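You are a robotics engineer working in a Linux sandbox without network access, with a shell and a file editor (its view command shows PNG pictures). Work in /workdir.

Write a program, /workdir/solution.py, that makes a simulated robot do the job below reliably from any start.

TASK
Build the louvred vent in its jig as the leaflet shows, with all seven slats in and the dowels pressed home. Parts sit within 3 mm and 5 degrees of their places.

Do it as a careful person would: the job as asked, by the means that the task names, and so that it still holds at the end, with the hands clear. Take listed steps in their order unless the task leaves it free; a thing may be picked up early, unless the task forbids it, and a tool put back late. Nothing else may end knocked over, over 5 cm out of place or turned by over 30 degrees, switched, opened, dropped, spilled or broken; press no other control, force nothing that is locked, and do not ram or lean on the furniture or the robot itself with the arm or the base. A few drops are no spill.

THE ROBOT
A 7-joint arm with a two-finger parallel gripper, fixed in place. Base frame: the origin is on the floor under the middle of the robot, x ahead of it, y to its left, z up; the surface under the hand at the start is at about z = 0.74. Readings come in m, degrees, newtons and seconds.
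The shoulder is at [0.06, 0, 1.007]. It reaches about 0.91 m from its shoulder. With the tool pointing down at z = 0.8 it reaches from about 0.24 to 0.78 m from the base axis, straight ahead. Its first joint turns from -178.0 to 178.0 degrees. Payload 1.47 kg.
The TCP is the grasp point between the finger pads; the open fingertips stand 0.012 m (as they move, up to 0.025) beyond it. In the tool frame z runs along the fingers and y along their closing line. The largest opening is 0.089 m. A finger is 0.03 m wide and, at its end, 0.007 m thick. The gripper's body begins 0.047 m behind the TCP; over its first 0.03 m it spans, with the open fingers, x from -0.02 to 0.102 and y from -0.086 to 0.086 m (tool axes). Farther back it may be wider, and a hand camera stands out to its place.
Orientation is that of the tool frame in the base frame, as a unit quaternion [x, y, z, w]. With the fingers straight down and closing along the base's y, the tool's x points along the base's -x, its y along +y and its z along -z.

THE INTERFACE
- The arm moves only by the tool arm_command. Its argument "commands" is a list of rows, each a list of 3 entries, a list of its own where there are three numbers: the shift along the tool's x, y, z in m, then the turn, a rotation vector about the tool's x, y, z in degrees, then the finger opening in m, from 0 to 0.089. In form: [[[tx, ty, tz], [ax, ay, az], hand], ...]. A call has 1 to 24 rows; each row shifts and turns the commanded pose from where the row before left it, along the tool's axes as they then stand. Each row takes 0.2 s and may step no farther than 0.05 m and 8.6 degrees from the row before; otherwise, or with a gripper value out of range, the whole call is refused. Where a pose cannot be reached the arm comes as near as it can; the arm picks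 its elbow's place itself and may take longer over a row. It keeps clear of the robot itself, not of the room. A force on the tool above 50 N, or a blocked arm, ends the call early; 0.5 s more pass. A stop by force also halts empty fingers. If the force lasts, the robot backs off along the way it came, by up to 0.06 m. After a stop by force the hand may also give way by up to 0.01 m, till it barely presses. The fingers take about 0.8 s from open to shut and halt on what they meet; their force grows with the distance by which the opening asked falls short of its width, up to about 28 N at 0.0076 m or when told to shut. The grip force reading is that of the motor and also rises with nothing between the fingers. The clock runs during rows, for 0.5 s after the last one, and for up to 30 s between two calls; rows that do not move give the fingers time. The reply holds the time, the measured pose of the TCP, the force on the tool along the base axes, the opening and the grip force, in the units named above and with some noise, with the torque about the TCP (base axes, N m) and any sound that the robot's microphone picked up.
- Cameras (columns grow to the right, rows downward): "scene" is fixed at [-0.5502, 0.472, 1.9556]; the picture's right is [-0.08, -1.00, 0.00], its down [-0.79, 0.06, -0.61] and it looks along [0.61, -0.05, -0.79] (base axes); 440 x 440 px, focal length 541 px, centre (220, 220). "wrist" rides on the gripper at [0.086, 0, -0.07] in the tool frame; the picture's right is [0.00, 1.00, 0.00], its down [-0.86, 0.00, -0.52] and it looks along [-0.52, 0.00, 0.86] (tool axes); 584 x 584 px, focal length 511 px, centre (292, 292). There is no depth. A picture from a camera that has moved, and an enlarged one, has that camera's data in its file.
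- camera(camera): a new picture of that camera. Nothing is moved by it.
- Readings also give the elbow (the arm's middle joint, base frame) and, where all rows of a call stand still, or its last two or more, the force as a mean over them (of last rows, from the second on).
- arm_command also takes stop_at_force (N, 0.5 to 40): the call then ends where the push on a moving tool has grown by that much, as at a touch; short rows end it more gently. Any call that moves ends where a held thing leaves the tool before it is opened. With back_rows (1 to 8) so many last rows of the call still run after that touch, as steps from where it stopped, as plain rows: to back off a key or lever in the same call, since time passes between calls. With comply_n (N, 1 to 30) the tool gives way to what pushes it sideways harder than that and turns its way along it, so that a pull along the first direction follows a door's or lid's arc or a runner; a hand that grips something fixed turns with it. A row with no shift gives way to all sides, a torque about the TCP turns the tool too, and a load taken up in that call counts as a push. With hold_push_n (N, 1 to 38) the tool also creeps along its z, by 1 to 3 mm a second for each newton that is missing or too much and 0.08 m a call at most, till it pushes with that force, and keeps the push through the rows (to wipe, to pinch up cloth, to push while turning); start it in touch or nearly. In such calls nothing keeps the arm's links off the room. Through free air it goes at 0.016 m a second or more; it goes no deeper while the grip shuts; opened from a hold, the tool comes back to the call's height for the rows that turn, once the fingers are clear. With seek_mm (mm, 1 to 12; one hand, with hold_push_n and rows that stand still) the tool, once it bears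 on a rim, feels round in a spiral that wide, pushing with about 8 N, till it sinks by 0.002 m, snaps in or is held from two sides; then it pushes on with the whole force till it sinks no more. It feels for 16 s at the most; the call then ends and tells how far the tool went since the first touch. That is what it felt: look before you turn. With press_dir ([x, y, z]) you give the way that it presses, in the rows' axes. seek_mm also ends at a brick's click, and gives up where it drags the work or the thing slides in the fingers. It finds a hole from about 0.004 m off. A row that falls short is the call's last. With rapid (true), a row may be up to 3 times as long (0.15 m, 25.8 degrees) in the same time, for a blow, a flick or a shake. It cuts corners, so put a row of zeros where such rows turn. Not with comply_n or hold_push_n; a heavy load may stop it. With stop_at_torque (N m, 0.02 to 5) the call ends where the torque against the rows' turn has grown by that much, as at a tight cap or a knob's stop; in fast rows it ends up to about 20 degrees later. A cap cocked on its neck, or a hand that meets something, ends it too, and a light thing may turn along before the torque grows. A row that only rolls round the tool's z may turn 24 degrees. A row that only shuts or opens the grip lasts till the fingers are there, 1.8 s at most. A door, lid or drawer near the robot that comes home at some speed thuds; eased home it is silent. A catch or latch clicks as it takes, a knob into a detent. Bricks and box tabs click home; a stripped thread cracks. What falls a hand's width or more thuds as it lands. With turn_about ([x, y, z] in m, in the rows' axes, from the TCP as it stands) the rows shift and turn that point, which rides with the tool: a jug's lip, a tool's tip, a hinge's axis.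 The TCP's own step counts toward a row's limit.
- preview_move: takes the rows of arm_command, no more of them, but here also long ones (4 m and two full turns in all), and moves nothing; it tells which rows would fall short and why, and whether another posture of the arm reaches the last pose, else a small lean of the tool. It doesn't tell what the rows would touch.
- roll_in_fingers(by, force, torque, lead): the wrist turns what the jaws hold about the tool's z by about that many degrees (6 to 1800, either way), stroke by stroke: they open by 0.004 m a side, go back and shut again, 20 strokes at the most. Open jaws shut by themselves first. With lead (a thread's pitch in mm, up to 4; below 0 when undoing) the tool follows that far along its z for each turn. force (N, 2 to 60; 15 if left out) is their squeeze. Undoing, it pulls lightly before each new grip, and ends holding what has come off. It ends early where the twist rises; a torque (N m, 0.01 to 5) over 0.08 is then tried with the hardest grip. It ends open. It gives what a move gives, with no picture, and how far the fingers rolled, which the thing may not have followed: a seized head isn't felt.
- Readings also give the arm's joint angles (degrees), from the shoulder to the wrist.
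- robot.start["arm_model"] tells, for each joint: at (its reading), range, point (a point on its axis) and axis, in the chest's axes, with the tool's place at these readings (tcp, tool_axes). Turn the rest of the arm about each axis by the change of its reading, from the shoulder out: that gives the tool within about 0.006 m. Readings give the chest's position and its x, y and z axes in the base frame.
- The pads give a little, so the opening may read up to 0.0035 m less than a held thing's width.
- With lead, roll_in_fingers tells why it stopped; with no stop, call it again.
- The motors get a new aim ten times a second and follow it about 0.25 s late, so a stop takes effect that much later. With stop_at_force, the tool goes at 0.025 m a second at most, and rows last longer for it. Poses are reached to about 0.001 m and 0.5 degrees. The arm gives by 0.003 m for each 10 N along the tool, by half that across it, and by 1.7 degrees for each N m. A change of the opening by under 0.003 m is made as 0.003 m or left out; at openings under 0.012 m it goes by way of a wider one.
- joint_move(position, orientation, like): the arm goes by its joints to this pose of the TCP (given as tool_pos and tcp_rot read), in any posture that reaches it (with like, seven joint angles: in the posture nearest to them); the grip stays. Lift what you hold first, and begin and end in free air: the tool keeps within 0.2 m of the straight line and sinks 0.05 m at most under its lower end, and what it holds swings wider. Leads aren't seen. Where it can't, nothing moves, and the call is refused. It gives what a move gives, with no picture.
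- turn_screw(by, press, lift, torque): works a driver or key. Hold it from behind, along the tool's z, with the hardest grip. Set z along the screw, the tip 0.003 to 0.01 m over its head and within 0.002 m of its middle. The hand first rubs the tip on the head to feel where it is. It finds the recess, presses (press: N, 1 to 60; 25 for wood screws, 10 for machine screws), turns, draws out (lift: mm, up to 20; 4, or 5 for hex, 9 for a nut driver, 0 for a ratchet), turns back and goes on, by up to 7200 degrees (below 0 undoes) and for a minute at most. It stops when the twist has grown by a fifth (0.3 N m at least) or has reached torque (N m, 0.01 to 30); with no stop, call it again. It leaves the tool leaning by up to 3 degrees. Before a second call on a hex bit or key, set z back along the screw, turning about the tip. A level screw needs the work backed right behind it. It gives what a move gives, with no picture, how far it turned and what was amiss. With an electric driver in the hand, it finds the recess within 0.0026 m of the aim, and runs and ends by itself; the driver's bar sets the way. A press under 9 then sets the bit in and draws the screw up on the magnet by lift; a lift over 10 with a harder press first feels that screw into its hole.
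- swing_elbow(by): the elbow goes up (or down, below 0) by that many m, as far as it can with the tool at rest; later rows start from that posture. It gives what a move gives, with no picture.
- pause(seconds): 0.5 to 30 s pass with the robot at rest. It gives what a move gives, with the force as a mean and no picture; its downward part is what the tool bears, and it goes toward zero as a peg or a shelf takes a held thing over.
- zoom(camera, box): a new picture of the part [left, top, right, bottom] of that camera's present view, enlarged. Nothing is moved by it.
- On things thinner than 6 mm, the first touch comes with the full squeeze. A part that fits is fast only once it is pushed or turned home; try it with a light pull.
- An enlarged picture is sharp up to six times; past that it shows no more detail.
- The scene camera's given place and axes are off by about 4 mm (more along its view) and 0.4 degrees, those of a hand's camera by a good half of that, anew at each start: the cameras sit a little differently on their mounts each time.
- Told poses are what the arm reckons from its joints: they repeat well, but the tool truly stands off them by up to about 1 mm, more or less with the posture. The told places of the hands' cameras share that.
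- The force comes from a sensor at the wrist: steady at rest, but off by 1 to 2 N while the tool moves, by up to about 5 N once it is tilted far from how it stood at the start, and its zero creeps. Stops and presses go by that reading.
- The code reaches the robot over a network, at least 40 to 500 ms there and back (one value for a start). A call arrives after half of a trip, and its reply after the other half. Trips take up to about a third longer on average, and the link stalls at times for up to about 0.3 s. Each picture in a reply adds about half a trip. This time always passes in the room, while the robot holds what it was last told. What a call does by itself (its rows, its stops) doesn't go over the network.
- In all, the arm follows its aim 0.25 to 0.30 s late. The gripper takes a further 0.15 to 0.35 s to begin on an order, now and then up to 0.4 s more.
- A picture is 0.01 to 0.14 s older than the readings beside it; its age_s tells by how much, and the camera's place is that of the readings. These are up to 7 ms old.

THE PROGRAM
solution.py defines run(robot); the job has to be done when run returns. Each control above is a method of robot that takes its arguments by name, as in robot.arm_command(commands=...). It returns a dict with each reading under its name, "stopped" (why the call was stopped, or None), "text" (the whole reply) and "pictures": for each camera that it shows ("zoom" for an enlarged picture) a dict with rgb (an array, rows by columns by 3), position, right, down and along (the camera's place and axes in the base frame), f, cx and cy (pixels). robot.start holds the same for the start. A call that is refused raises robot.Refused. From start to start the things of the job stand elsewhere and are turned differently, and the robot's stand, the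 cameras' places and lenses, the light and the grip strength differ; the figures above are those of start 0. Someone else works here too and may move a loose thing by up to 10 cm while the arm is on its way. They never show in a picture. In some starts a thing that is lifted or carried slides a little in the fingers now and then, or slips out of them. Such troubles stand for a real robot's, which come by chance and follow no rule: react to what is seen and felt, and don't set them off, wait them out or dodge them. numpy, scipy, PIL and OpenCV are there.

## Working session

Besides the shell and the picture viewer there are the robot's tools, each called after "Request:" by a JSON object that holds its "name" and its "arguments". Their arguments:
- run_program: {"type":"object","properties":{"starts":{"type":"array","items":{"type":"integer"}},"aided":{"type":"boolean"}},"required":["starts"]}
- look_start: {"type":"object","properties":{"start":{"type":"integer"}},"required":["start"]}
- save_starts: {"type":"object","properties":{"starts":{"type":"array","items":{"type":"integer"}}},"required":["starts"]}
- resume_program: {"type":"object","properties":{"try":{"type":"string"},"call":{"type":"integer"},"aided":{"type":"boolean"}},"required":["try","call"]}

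Start 0 reads:
time_s: 0.0
tool_pos: [0.3444, 0.1431, 1.0634]
tcp_rot: [-0.001, 1.0, 0.001, 0.0]
ft_force: [0.0, 0.0, 0.0]
torque: [0.0, 0.0, 0.0]
width: 0.0888
grip_force: 0.1
joint angles: [61.8, -35.9, -25.5, 129.5, -14.7, 83.8, -137.8]
elbow: [0.0169, -0.1281, 1.272]
chest position: [0.0, -0.0002, 1.0069]
chest axes: [[1.0, 0.0, 0.0], [0.0, 1.0, 0.0], [0.0, 0.0, 1.0]]
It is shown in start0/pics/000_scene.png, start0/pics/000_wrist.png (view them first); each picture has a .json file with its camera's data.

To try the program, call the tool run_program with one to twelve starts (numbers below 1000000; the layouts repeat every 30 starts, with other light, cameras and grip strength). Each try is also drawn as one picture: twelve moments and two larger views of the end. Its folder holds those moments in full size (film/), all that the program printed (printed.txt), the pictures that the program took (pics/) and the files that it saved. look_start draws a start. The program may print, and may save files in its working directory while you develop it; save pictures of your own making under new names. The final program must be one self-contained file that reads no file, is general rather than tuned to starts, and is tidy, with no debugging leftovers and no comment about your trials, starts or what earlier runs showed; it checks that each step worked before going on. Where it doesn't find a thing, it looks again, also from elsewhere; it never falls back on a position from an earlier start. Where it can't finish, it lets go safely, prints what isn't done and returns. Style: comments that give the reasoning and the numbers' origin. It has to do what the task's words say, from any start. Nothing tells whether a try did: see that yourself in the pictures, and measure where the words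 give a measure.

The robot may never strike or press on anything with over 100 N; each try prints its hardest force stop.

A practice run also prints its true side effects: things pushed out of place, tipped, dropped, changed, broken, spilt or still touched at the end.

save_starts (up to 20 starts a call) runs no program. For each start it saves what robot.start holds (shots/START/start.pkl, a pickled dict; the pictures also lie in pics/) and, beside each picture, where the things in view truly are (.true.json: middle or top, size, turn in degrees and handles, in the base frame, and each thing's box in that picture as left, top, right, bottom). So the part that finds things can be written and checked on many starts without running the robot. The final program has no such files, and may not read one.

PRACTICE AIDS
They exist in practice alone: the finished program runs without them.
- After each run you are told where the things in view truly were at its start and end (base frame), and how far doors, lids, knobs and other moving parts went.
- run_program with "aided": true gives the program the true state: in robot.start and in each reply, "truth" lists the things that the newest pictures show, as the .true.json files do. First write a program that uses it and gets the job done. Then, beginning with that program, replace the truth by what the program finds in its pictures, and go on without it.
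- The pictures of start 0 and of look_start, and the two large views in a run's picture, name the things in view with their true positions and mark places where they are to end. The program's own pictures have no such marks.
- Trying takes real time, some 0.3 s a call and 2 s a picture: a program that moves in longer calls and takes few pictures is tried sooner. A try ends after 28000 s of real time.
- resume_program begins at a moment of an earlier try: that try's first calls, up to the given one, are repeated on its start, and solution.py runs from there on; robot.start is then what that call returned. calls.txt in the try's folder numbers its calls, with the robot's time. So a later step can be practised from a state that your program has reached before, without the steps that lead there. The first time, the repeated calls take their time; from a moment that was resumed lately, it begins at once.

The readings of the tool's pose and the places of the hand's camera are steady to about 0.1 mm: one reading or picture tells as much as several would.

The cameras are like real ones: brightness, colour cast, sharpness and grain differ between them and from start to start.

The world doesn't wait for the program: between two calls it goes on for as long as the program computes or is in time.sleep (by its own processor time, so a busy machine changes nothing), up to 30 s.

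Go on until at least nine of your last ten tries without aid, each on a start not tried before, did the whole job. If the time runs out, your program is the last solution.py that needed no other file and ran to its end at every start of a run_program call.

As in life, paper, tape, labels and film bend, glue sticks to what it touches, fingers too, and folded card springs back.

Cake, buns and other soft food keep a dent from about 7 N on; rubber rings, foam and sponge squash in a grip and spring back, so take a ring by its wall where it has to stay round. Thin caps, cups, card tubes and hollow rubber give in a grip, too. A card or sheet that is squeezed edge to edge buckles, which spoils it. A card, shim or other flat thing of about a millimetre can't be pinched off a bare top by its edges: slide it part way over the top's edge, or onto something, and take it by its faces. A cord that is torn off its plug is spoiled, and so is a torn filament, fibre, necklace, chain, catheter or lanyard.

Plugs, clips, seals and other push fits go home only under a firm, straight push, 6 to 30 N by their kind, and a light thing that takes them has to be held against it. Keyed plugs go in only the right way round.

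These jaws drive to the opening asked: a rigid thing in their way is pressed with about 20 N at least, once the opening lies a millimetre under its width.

```bash
cd /workdir; ls -laR . | head -50; cat start0/pics/*.json; nproc; free -g; python3 -V
```

```text
.:
total 16
drwxr-xr-x  4 agent agent 4096 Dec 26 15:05 .
drwxr-xr-x 22 root  root  4096 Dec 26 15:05 ..
drwxr-xr-x  2 agent agent 4096 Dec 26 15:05 pics
drwxr-xr-x  3 agent agent 4096 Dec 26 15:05 start0

./pics:
total 8
drwxr-xr-x 2 agent agent 4096 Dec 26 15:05 .
drwxr-xr-x 4 agent agent 4096 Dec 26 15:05 ..

./start0:
total 12
drwxr-xr-x 3 agent agent 4096 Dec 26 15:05 .
drwxr-xr-x 4 agent agent 4096 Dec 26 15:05 ..
drwxr-xr-x 2 agent agent 4096 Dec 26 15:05 pics

./start0/pics:
total 808
drwxr-xr-x 2 agent agent   4096 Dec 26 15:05 .
drwxr-xr-x 3 agent agent   4096 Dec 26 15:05 ..
-rw-r--r-- 1 agent agent    199 Jan  1  1970 000_scene.json
-rw-r--r-- 1 agent agent 312012 Jan  1  1970 000_scene.png
-rw-r--r-- 1 agent agent    196 Jan  1  1970 000_wrist.json
-rw-r--r-- 1 agent agent 491778 Jan  1  1970 000_wrist.png
{"position": [-0.5502, 0.472, 1.9556], "right": [-0.0762, -0.9971, 0.0], "down": [-0.7905, 0.0604, -0.6095], "along": [0.6077, -0.0464, -0.7928], "f": 540.6, "cx": 220.0, "cy": 220.0, "age_s": 0.079}{"position": [0.2588, 0.1429, 1.1329], "right": [-0.0007, 1.0, 0.0014], "down": [0.8557, -0.0001, 0.5174], "along": [0.5174, 0.0016, -0.8557], "f": 510.8, "cx": 292.0, "cy": 292.0, "age_s": 0.091}2
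               total        used        free      shared  buff/cache   available
Mem:               3           0           3           0           0           3
Swap:              0           0           0
Python 3.13.15
```

View /workdir/start0/pics/000_scene.png

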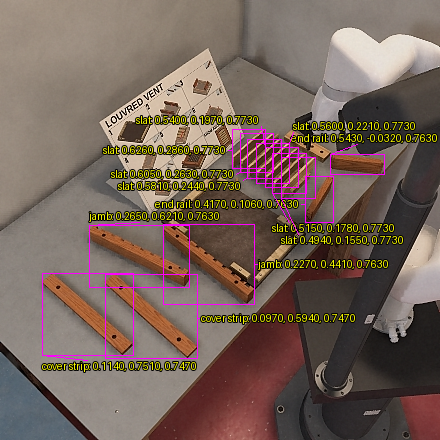

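View /workdir/start0/pics/000_wrist.png

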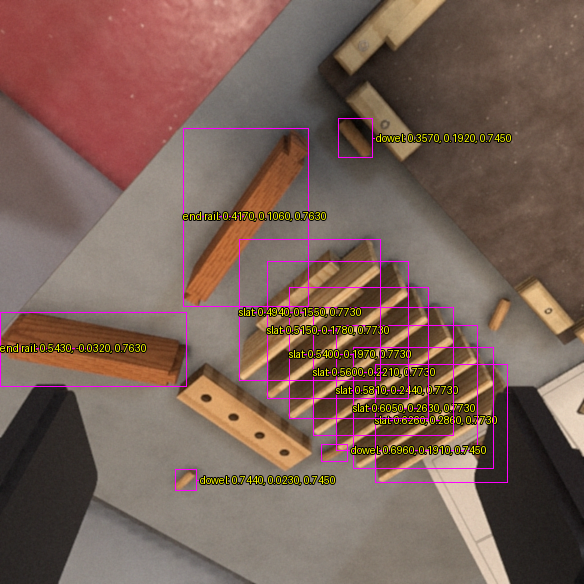

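Request:
{"name": "save_starts", "arguments": {"starts": [0,1,2,3,4,5,6,7,8,9,10,11,12,13,14,15,16,17,18,19]}}

```text
shots/0: start.pkl, pics/000_scene.true.json, pics/000_wrist.true.json
shots/1: start.pkl, pics/000_scene.true.json, pics/000_wrist.true.json
shots/2: start.pkl, pics/000_scene.true.json, pics/000_wrist.true.json
shots/3: start.pkl, pics/000_scene.true.json, pics/000_wrist.true.json
shots/4: start.pkl, pics/000_scene.true.json, pics/000_wrist.true.json
shots/5: start.pkl, pics/000_scene.true.json, pics/000_wrist.true.json
shots/6: start.pkl, pics/000_scene.true.json, pics/000_wrist.true.json
shots/7: start.pkl, pics/000_scene.true.json, pics/000_wrist.true.json
shots/8: start.pkl, pics/000_scene.true.json, pics/000_wrist.true.json
shots/9: start.pkl, pics/000_scene.true.json, pics/000_wrist.true.json
shots/10: start.pkl, pics/000_scene.true.json, pics/000_wrist.true.json
shots/11: start.pkl, pics/000_scene.true.json, pics/000_wrist.true.json
shots/12: start.pkl, pics/000_scene.true.json, pics/000_wrist.true.json
shots/13: start.pkl, pics/000_scene.true.json, pics/000_wrist.true.json
shots/14: start.pkl, pics/000_scene.true.json, pics/000_wrist.true.json
shots/15: start.pkl, pics/000_scene.true.json, pics/000_wrist.true.json
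shots/16: start.pkl, pics/000_scene.true.json, pics/000_wrist.true.json
shots/17: start.pkl, pics/000_scene.true.json, pics/000_wrist.true.json
shots/18: start.pkl, pics/000_scene.true.json, pics/000_wrist.true.json
shots/19: start.pkl, pics/000_scene.true.json, pics/000_wrist.true.json
```

Request:
{"name": "look_start", "arguments": {"start": 1}}

```text
time_s: 0.0
tool_pos: [0.3554, 0.3691, 0.9839]
tcp_rot: [0.0, 1.0, 0.0, 0.0]
ft_force: [0.0, 0.0, 0.0]
torque: [0.0, 0.0, 0.0]
width: 0.0889
grip_force: 0.1
joint angles: [50.2, 0.0, 1.1, 114.2, 0.0, 65.8, -128.6]
elbow: [0.0931, 0.0409, 1.2999]
chest position: [-0.0001, -0.0, 1.0069]
chest axes: [[1.0, 0.0002, 0.0], [-0.0002, 1.0, 0.0], [0.0, 0.0, 1.0]]
pictures: runs/002_start1/pics/000_scene.png, runs/002_start1/pics/000_wrist.png
```

```bash
cd /workdir; cat shots/0/pics/000_scene.true.json; echo; cat shots/0/pics/000_wrist.true.json; echo; python3 -c "
import pickle
d=pickle.load(open('shots/0/start.pkl','rb'))
for k,v in d.items():
    if k!='pictures': print(k,v)
print(d['pictures'].keys())
"; ls -R runs shots/0
```

```text
{"time_s": 0.0, "things": [{"name": "jamb", "centre": [0.227, 0.441, 0.763], "size": [0.3, 0.024, 0.046], "yaw": -137.0, "tilt": 0, "foot_top_z": [0.74, 0.786], "box": [163, 224, 254, 304]}, {"name": "end rail", "centre": [0.417, 0.106, 0.763], "size": [0.018, 0.153, 0.046], "yaw": 55.0, "tilt": 0, "foot_top_z": [0.74, 0.786], "box": [305, 176, 333, 222]}, {"name": "cover strip", "centre": [0.097, 0.594, 0.747], "size": [0.3, 0.034, 0.014], "yaw": -137.0, "tilt": 0, "foot_top_z": [0.74, 0.754], "box": [105, 274, 197, 358]}, {"name": "jamb", "centre": [0.265, 0.621, 0.763], "size": [0.3, 0.024, 0.046], "yaw": 56.0, "tilt": 0, "foot_top_z": [0.74, 0.786], "box": [89, 225, 189, 287]}, {"name":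 "end rail", "centre": [0.543, -0.032, 0.763], "size": [0.018, 0.153, 0.046], "yaw": 167.0, "tilt": 0, "foot_top_z": [0.74, 0.786], "box": [330, 154, 384, 174]}, {"name": "cover strip", "centre": [0.114, 0.751, 0.747], "size": [0.3, 0.034, 0.014], "yaw": 45.0, "tilt": 0, "foot_top_z": [0.74, 0.754], "box": [42, 273, 133, 355]}, {"name": "slat", "centre": [0.626, 0.286, 0.773], "size": [0.153, 0.007, 0.05], "yaw": -45.0, "tilt": 0, "foot_top_z": [0.748, 0.798], "box": [232, 129, 265, 168]}, {"name": "slat", "centre": [0.605, 0.263, 0.773], "size": [0.153, 0.007, 0.05], "yaw": -45.0, "tilt": 0, "foot_top_z": [0.748, 0.798], "box": [240, 133, 273, 172]}, {"name": "slat", "centre": [0.581, 0.244, 0.773], "size": [0.153, 0.007, 0.05], "yaw": -45.0, "tilt": 0, "foot_top_z": [0.748, 0.798], "box": [247, 139, 281, 178]}, {"name": "slat", "centre": [0.56, 0.221, 0.773], "size": [0.153, 0.007, 0.05], "yaw": -45.0, "tilt": 0, "foot_top_z": [0.748, 0.798], "box": [256, 143, 289, 183]}, {"name": "slat", "centre": [0.54, 0.197, 0.773], "size": [0.153, 0.007, 0.05], "yaw": -45.0, "tilt": 0, "foot_top_z": [0.748, 0.798], "box": [265, 147, 298, 187]}, {"name": "slat", "centre": [0.515, 0.178, 0.773], "size": [0.153, 0.007, 0.05], "yaw": -45.0, "tilt": 0, "foot_top_z": [0.748, 0.798], "box": [272, 153, 306, 193]}, {"name": "slat", "centre": [0.494, 0.155, 0.773], "size": [0.153, 0.007, 0.05], "yaw": -45.0, "tilt": 0, "foot_top_z": [0.748, 0.798], "box": [281, 157, 315, 198]}, {"name": "dowel", "centre": [0.357, 0.192, 0.745], "size": [0.01, 0.01, 0.032], "yaw": 132.0, "tilt": 90, "foot_top_z": [0.74, 0.75]}, {"name": "dowel", "centre": [0.696, 0.191, 0.745], "size": [0.01, 0.01, 0.032], "yaw": -138.0, "tilt": 90, "foot_top_z": [0.74, 0.75]}, {"name": "dowel", "centre": [0.744, 0.023, 0.745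], "size": [0.01, 0.01, 0.032], "yaw": 51.0, "tilt": 90, "foot_top_z": [0.74, 0.75]}]}
{"time_s": 0.0, "things": [{"name": "jamb", "centre": [0.227, 0.441, 0.763], "size": [0.3, 0.024, 0.046], "yaw": -137.0, "tilt": 0, "foot_top_z": [0.74, 0.786]}, {"name": "end rail", "centre": [0.417, 0.106, 0.763], "size": [0.018, 0.153, 0.046], "yaw": 55.0, "tilt": 0, "foot_top_z": [0.74, 0.786], "box": [183, 128, 308, 306]}, {"name": "cover strip", "centre": [0.097, 0.594, 0.747], "size": [0.3, 0.034, 0.014], "yaw": -137.0, "tilt": 0, "foot_top_z": [0.74, 0.754]}, {"name": "jamb", "centre": [0.265, 0.621, 0.763], "size": [0.3, 0.024, 0.046], "yaw": 56.0, "tilt": 0, "foot_top_z": [0.74, 0.786]}, {"name": "end rail", "centre": [0.543, -0.032, 0.763], "size": [0.018, 0.153, 0.046], "yaw": 167.0, "tilt": 0, "foot_top_z": [0.74, 0.786], "box": [0, 312, 186, 386]}, {"name": "cover strip", "centre": [0.114, 0.751, 0.747], "size": [0.3, 0.034, 0.014], "yaw": 45.0, "tilt": 0, "foot_top_z": [0.74, 0.754]}, {"name": "slat", "centre": [0.626, 0.286, 0.773], "size": [0.153, 0.007, 0.05], "yaw": -45.0, "tilt": 0, "foot_top_z": [0.748, 0.798], "box": [375, 364, 507, 482]}, {"name": "slat", "centre": [0.605, 0.263, 0.773], "size": [0.153, 0.007, 0.05], "yaw": -45.0, "tilt": 0, "foot_top_z": [0.748, 0.798], "box": [353, 347, 493, 468]}, {"name": "slat", "centre": [0.581, 0.244, 0.773], "size": [0.153, 0.007, 0.05], "yaw": -45.0, "tilt": 0, "foot_top_z": [0.748, 0.798], "box": [336, 325, 477, 450]}, {"name": "slat", "centre": [0.56, 0.221, 0.773], "size": [0.153, 0.007, 0.05], "yaw": -45.0, "tilt": 0, "foot_top_z": [0.748, 0.798], "box": [313, 307, 453, 435]}, {"name": "slat", "centre": [0.54, 0.197, 0.773], "size": [0.153, 0.007, 0.05], "yaw": -45.0, "tilt": 0, "foot_top_z": [0.748, 0.798], "box": [289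, 287, 428, 418]}, {"name": "slat", "centre": [0.515, 0.178, 0.773], "size": [0.153, 0.007, 0.05], "yaw": -45.0, "tilt": 0, "foot_top_z": [0.748, 0.798], "box": [267, 261, 408, 398]}, {"name": "slat", "centre": [0.494, 0.155, 0.773], "size": [0.153, 0.007, 0.05], "yaw": -45.0, "tilt": 0, "foot_top_z": [0.748, 0.798], "box": [239, 239, 380, 380]}, {"name": "dowel", "centre": [0.357, 0.192, 0.745], "size": [0.01, 0.01, 0.032], "yaw": 132.0, "tilt": 90, "foot_top_z": [0.74, 0.75], "box": [338, 118, 372, 157]}, {"name": "dowel", "centre": [0.696, 0.191, 0.745], "size": [0.01, 0.01, 0.032], "yaw": -138.0, "tilt": 90, "foot_top_z": [0.74, 0.75], "box": [321, 444, 347, 461]}, {"name": "dowel", "centre": [0.744, 0.023, 0.745], "size": [0.01, 0.01, 0.032], "yaw": 51.0, "tilt": 90, "foot_top_z": [0.74, 0.75], "box": [175, 469, 196, 490]}]}
stopped None
text time_s: 0.0
tool_pos: [0.3444, 0.1431, 1.0634]
tcp_rot: [-0.001, 1.0, 0.001, 0.0]
ft_force: [0.0, 0.0, 0.0]
torque: [0.0, 0.0, 0.0]
width: 0.0888
grip_force: 0.1
joint angles: [61.8, -35.9, -25.5, 129.5, -14.7, 83.8, -137.8]
elbow: [0.0169, -0.1281, 1.272]
chest position: [0.0, -0.0002, 1.0069]
chest axes: [[1.0, 0.0, 0.0], [0.0, 1.0, 0.0], [0.0, 0.0, 1.0]]
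time_s 0.0
tool_pos [0.3444, 0.1431, 1.0634]
tcp_rot [-0.001, 1.0, 0.001, 0.0]
ft_force [0.0, 0.0, 0.0]
torque [0.0, 0.0, 0.0]
width 0.0888
grip_force 0.1
joint angles [61.8, -35.9, -25.5, 129.5, -14.7, 83.8, -137.8]
elbow [0.0169, -0.1281, 1.272]
chest position [0.0, -0.0002, 1.0069]
chest axes [[1.0, 0.0, 0.0], [0.0, 1.0, 0.0], [0.0, 0.0, 1.0]]
arm_model {'at': [61.8, -35.88, -25.5, 129.48, -14.66, 83.8, -137.8], 'range': [[-175.0, 175.0], [-116.0, 118.0], [-175.0, 175.0], [-3.0, 181.0], [-175.0, 175.0], [-95.0, 178.0], [-175.0, 175.0]], 'point': [[0.06, 0.0, 0.0], [0.06, 0.0, 0.0], [-0.0211, -0.1513, 0.2374], [0.0169, -0.1282, 0.2652], [0.288, 0.0918, 0.3031], [0.288, 0.0918, 0.3031], [0.3443, 0.143, 0.2062]], 'axis': [[0.0, 0.0, 1.0], [-0.8813, 0.4725, 0.0], [-0.2769, -0.5165, 0.8103], [-0.6307, 0.7339, 0.2523], [0.7356, 0.6689, -0.1069], [-0.6727, 0.7399, 0.0007], [0.0004, 0.0013, -1.0]], 'slides': [False, False, False, False, False, False, False], 'tcp': [0.3444, 0.1432, 0.0564], 'tool_axes': [[-1.0, -0.0013, -0.0004], [-0.0013, 1.0, 0.0013], [0.0004, 0.0013, -1.0]]}
dict_keys(['scene', 'wrist'])
runs:
002_start1

runs/002_start1:
pics

runs/002_start1/pics:
000_scene.json
000_scene.png
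000_wrist.json
000_wrist.png

shots/0:
pics
start.pkl

shots/0/pics:
000_scene.json
000_scene.png
000_scene.true.json
000_wrist.json
000_wrist.png
000_wrist.true.json
```

View /workdir/runs/002_start1/pics/000_scene.png

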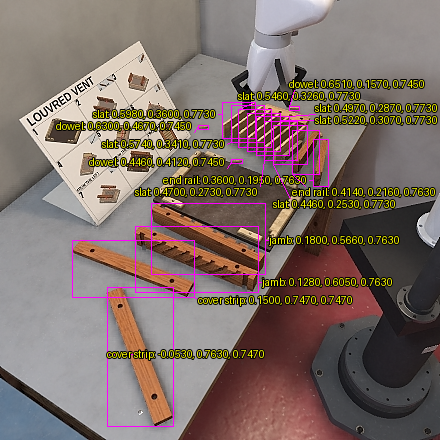

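View /workdir/runs/002_start1/pics/000_wrist.png

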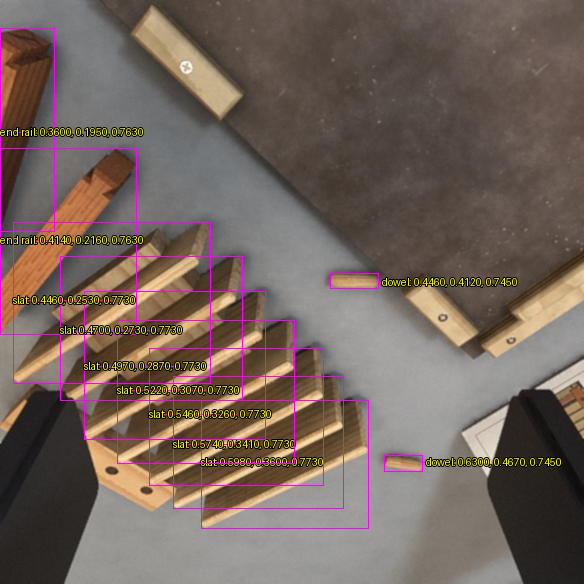

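```bash
cd /workdir; cat > solution.py <<'E'
import numpy as np
def run(robot):
    r=robot.zoom(camera="scene", box=[20,35,200,215])
    print(r['text'])
    for b in ([20,60,110,150],[90,35,180,125],[50,130,140,220],[100,100,190,190],[140,140,290,290],[120,190,270,340],[210,80,330,200]):
        r=robot.zoom(camera="scene", box=b)
    print(r['pictures']['zoom']['rgb'].shape, {k:v for k,v in r['pictures']['zoom'].items() if k!='rgb'})
E
python3 - <<'E'
import cv2, numpy as np, pickle
ims=[pickle.load(open(f'shots/{i}/start.pkl','rb'))['pictures']['scene']['rgb'] for i in range(20)]
for k in range(2):
    rows=[np.hstack(ims[k*10+r*4:k*10+r*4+4]+[np.zeros_like(ims[0])]*0) for r in range(2)]
m=np.vstack([np.hstack(ims[r*4:r*4+4]) for r in range(3)])
cv2.imwrite('pics/m1.png',m[:,:,::-1])
m=np.vstack([np.hstack(ims[12+r*4:12+r*4+4]) for r in range(2)])
cv2.imwrite('pics/m2.png',m[:,:,::-1])
E
```

```text
(no output)
```

Request:
{"name": "run_program", "arguments": {"starts": [1]}}

```text
start 1: the program ran to its end; ended at 1 s after 8 calls; force stops 0; side effects: none; picture: runs/003_start1/film.png
truly, at the start (base frame, m): jamb middle [0.18, 0.566, 0.763], turned -137.0 degrees; end rail middle [0.36, 0.195, 0.763], turned -120.0 degrees; cover strip middle [0.15, 0.747, 0.747], turned 51.0 degrees; jamb middle [0.128, 0.605, 0.763], turned -131.0 degrees; end rail middle [0.414, 0.216, 0.763], turned 46.0 degrees; cover strip middle [-0.053, 0.763, 0.747], turned -169.0 degrees; slat middle [0.598, 0.36, 0.773], turned -55.0 degrees; slat middle [0.574, 0.341, 0.773], turned -55.0 degrees; slat middle [0.546, 0.326, 0.773], turned -55.0 degrees; slat middle [0.522, 0.307, 0.773], turned -55.0 degrees; slat middle [0.497, 0.287, 0.773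], turned -55.0 degrees; slat middle [0.47, 0.273, 0.773], turned -55.0 degrees; slat middle [0.446, 0.253, 0.773], turned -55.0 degrees; dowel middle [0.651, 0.157, 0.745], turned -13.0 degrees; dowel middle [0.446, 0.412, 0.745], turned -2.0 degrees; dowel middle [0.63, 0.467, 0.745], turned -12.0 degrees
truly, at the end (base frame, m): jamb middle [0.18, 0.566, 0.763], turned -137.0 degrees; end rail middle [0.36, 0.195, 0.763], turned -120.0 degrees; cover strip middle [0.15, 0.747, 0.747], turned 51.0 degrees; jamb middle [0.128, 0.605, 0.763], turned -131.0 degrees; end rail middle [0.414, 0.216, 0.763], turned 46.0 degrees; cover strip middle [-0.053, 0.763, 0.747], turned -169.0 degrees; slat middle [0.598, 0.36, 0.773], turned -55.0 degrees; slat middle [0.574, 0.341, 0.773], turned -55.0 degrees; slat middle [0.546, 0.326, 0.773], turned -55.0 degrees; slat middle [0.522, 0.307, 0.773], turned -55.0 degrees; slat middle [0.497, 0.287, 0.773], turned -55.0 degrees; slat middle [0.47, 0.273, 0.773], turned -55.0 degrees; slat middle [0.446, 0.253, 0.773], turned -55.0 degrees; dowel middle [0.651, 0.157, 0.745], turned -13.0 degrees; dowel middle [0.503, 0.134, 0.745], turned -84.0 degrees; dowel middle [0.446, 0.412, 0.745], turned -2.0 degrees
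2.44 times; it has an f, cx and cy of its own
(440, 440, 3) {'position': array([-0.4878,  0.6992,  1.5662]), 'right': array([-0.2595, -0.9657,  0.    ]), 'down': array([-0.7103,  0.1908, -0.6775]), 'along': array([ 0.6543, -0.1758, -0.7355]), 'f': 1627.2, 'cx': 36.7, 'cy': 513.3, 'age_s': 0.039}
```

View /workdir/pics/m1.png

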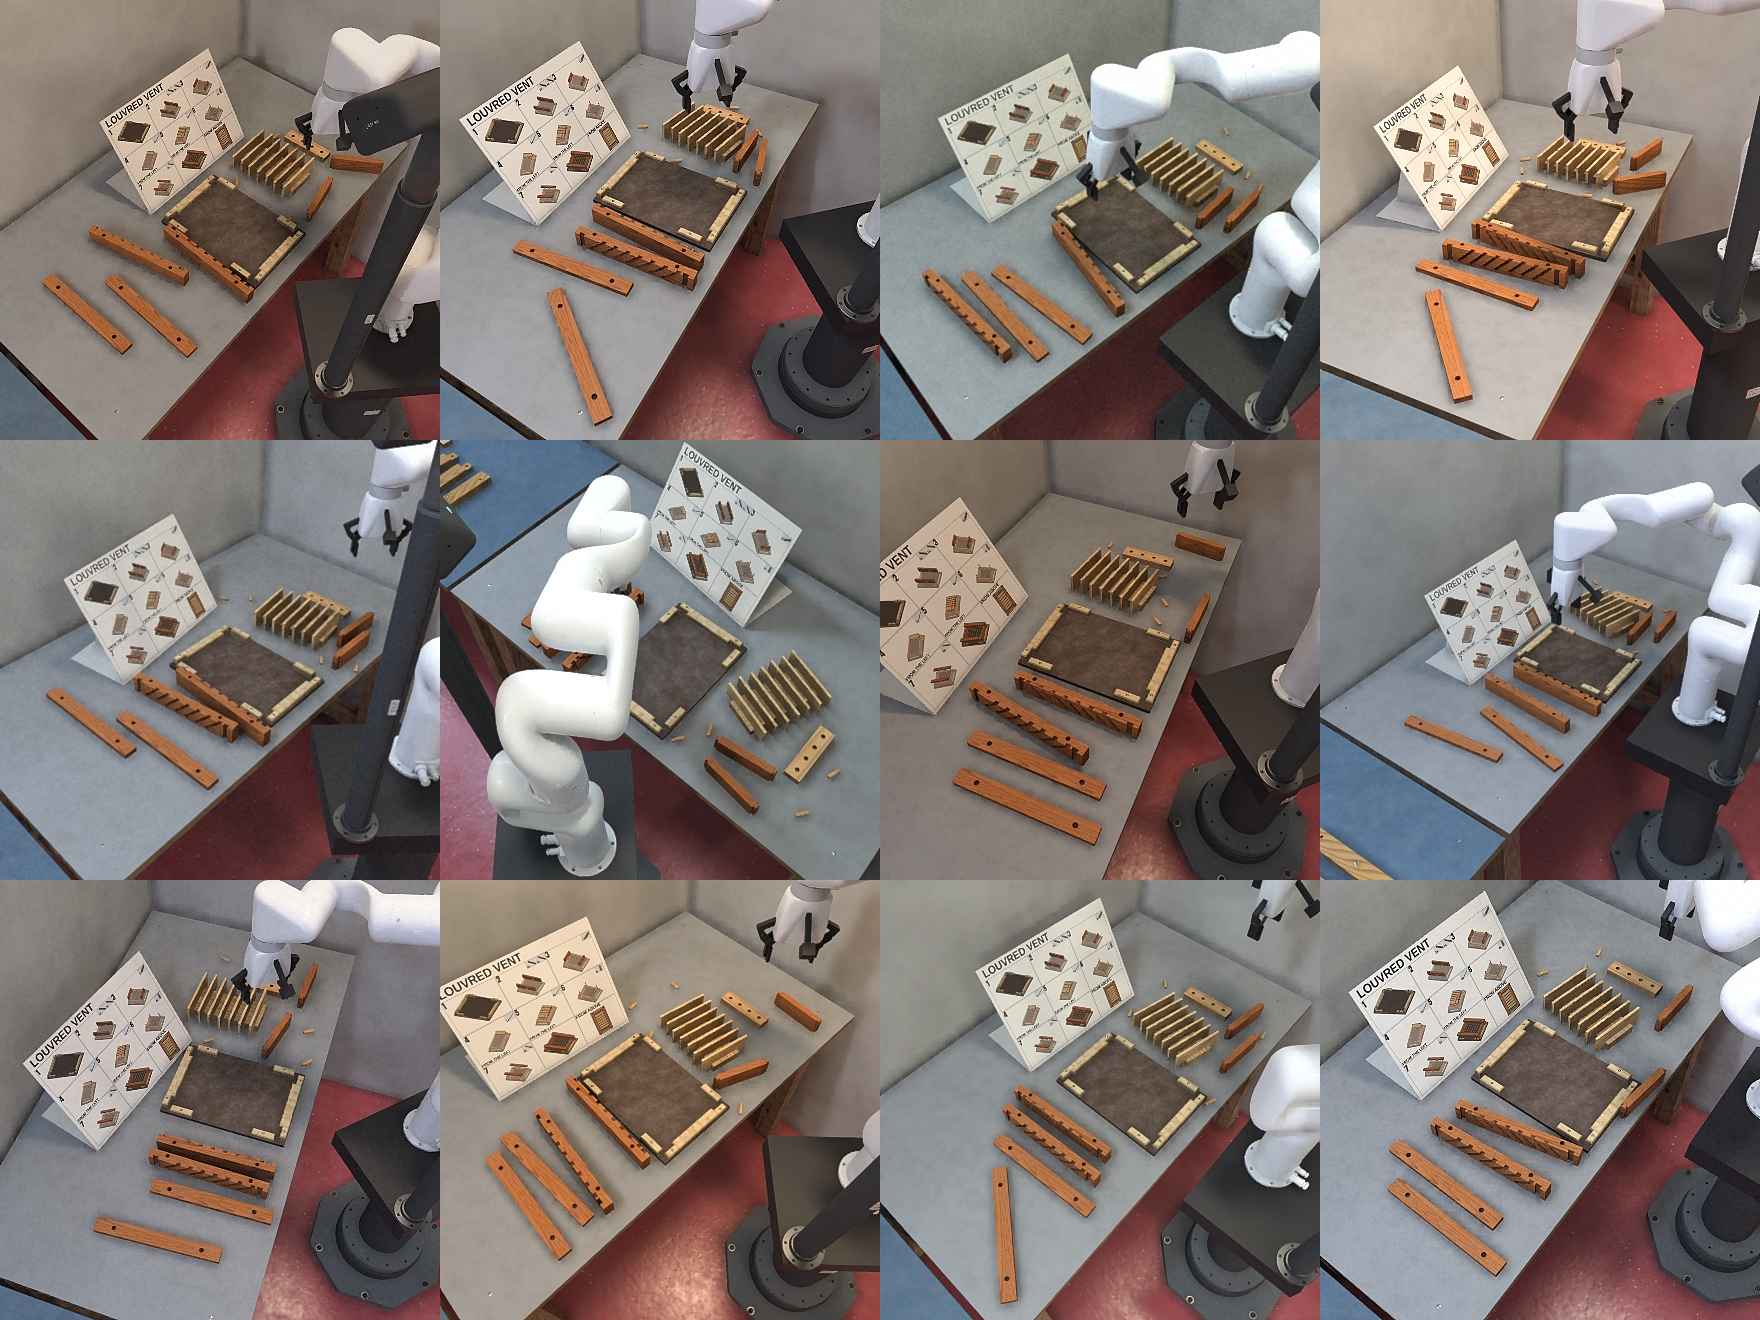

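```bash
cd /workdir; ls runs/003_start1 runs/003_start1/pics; cat runs/003_start1/printed.txt; cat runs/003_start1/calls.txt; python3 - <<'E'
import cv2, numpy as np, glob
fs=sorted(glob.glob('runs/003_start1/pics/*zoom*.png'))
ims=[cv2.imread(f) for f in fs]
m=np.vstack([np.hstack(ims[r*4:r*4+4]) for r in range(2)])
cv2.imwrite('pics/z1.png',m)
E
```

```text
runs/003_start1:
calls.txt
film
film.png
pics
printed.txt
solution.py

runs/003_start1/pics:
000_scene.json
000_scene.png
000_wrist.json
000_wrist.png
001_zoom.json
001_zoom.png
002_zoom.json
002_zoom.png
003_zoom.json
003_zoom.png
004_zoom.json
004_zoom.png
005_zoom.json
005_zoom.png
006_zoom.json
006_zoom.png
007_zoom.json
007_zoom.png
008_zoom.json
008_zoom.png
2.44 times; it has an f, cx and cy of its own
(440, 440, 3) {'position': array([-0.4878,  0.6992,  1.5662]), 'right': array([-0.2595, -0.9657,  0.    ]), 'down': array([-0.7103,  0.1908, -0.6775]), 'along': array([ 0.6543, -0.1758, -0.7355]), 'f': 1627.2, 'cx': 36.7, 'cy': 513.3, 'age_s': 0.039}
1 0.1 s zoom
2 0.2 s zoom
3 0.3 s zoom
4 0.4 s zoom
5 0.5 s zoom
6 0.6 s zoom
7 0.7 s zoom
8 0.9 s zoom
```

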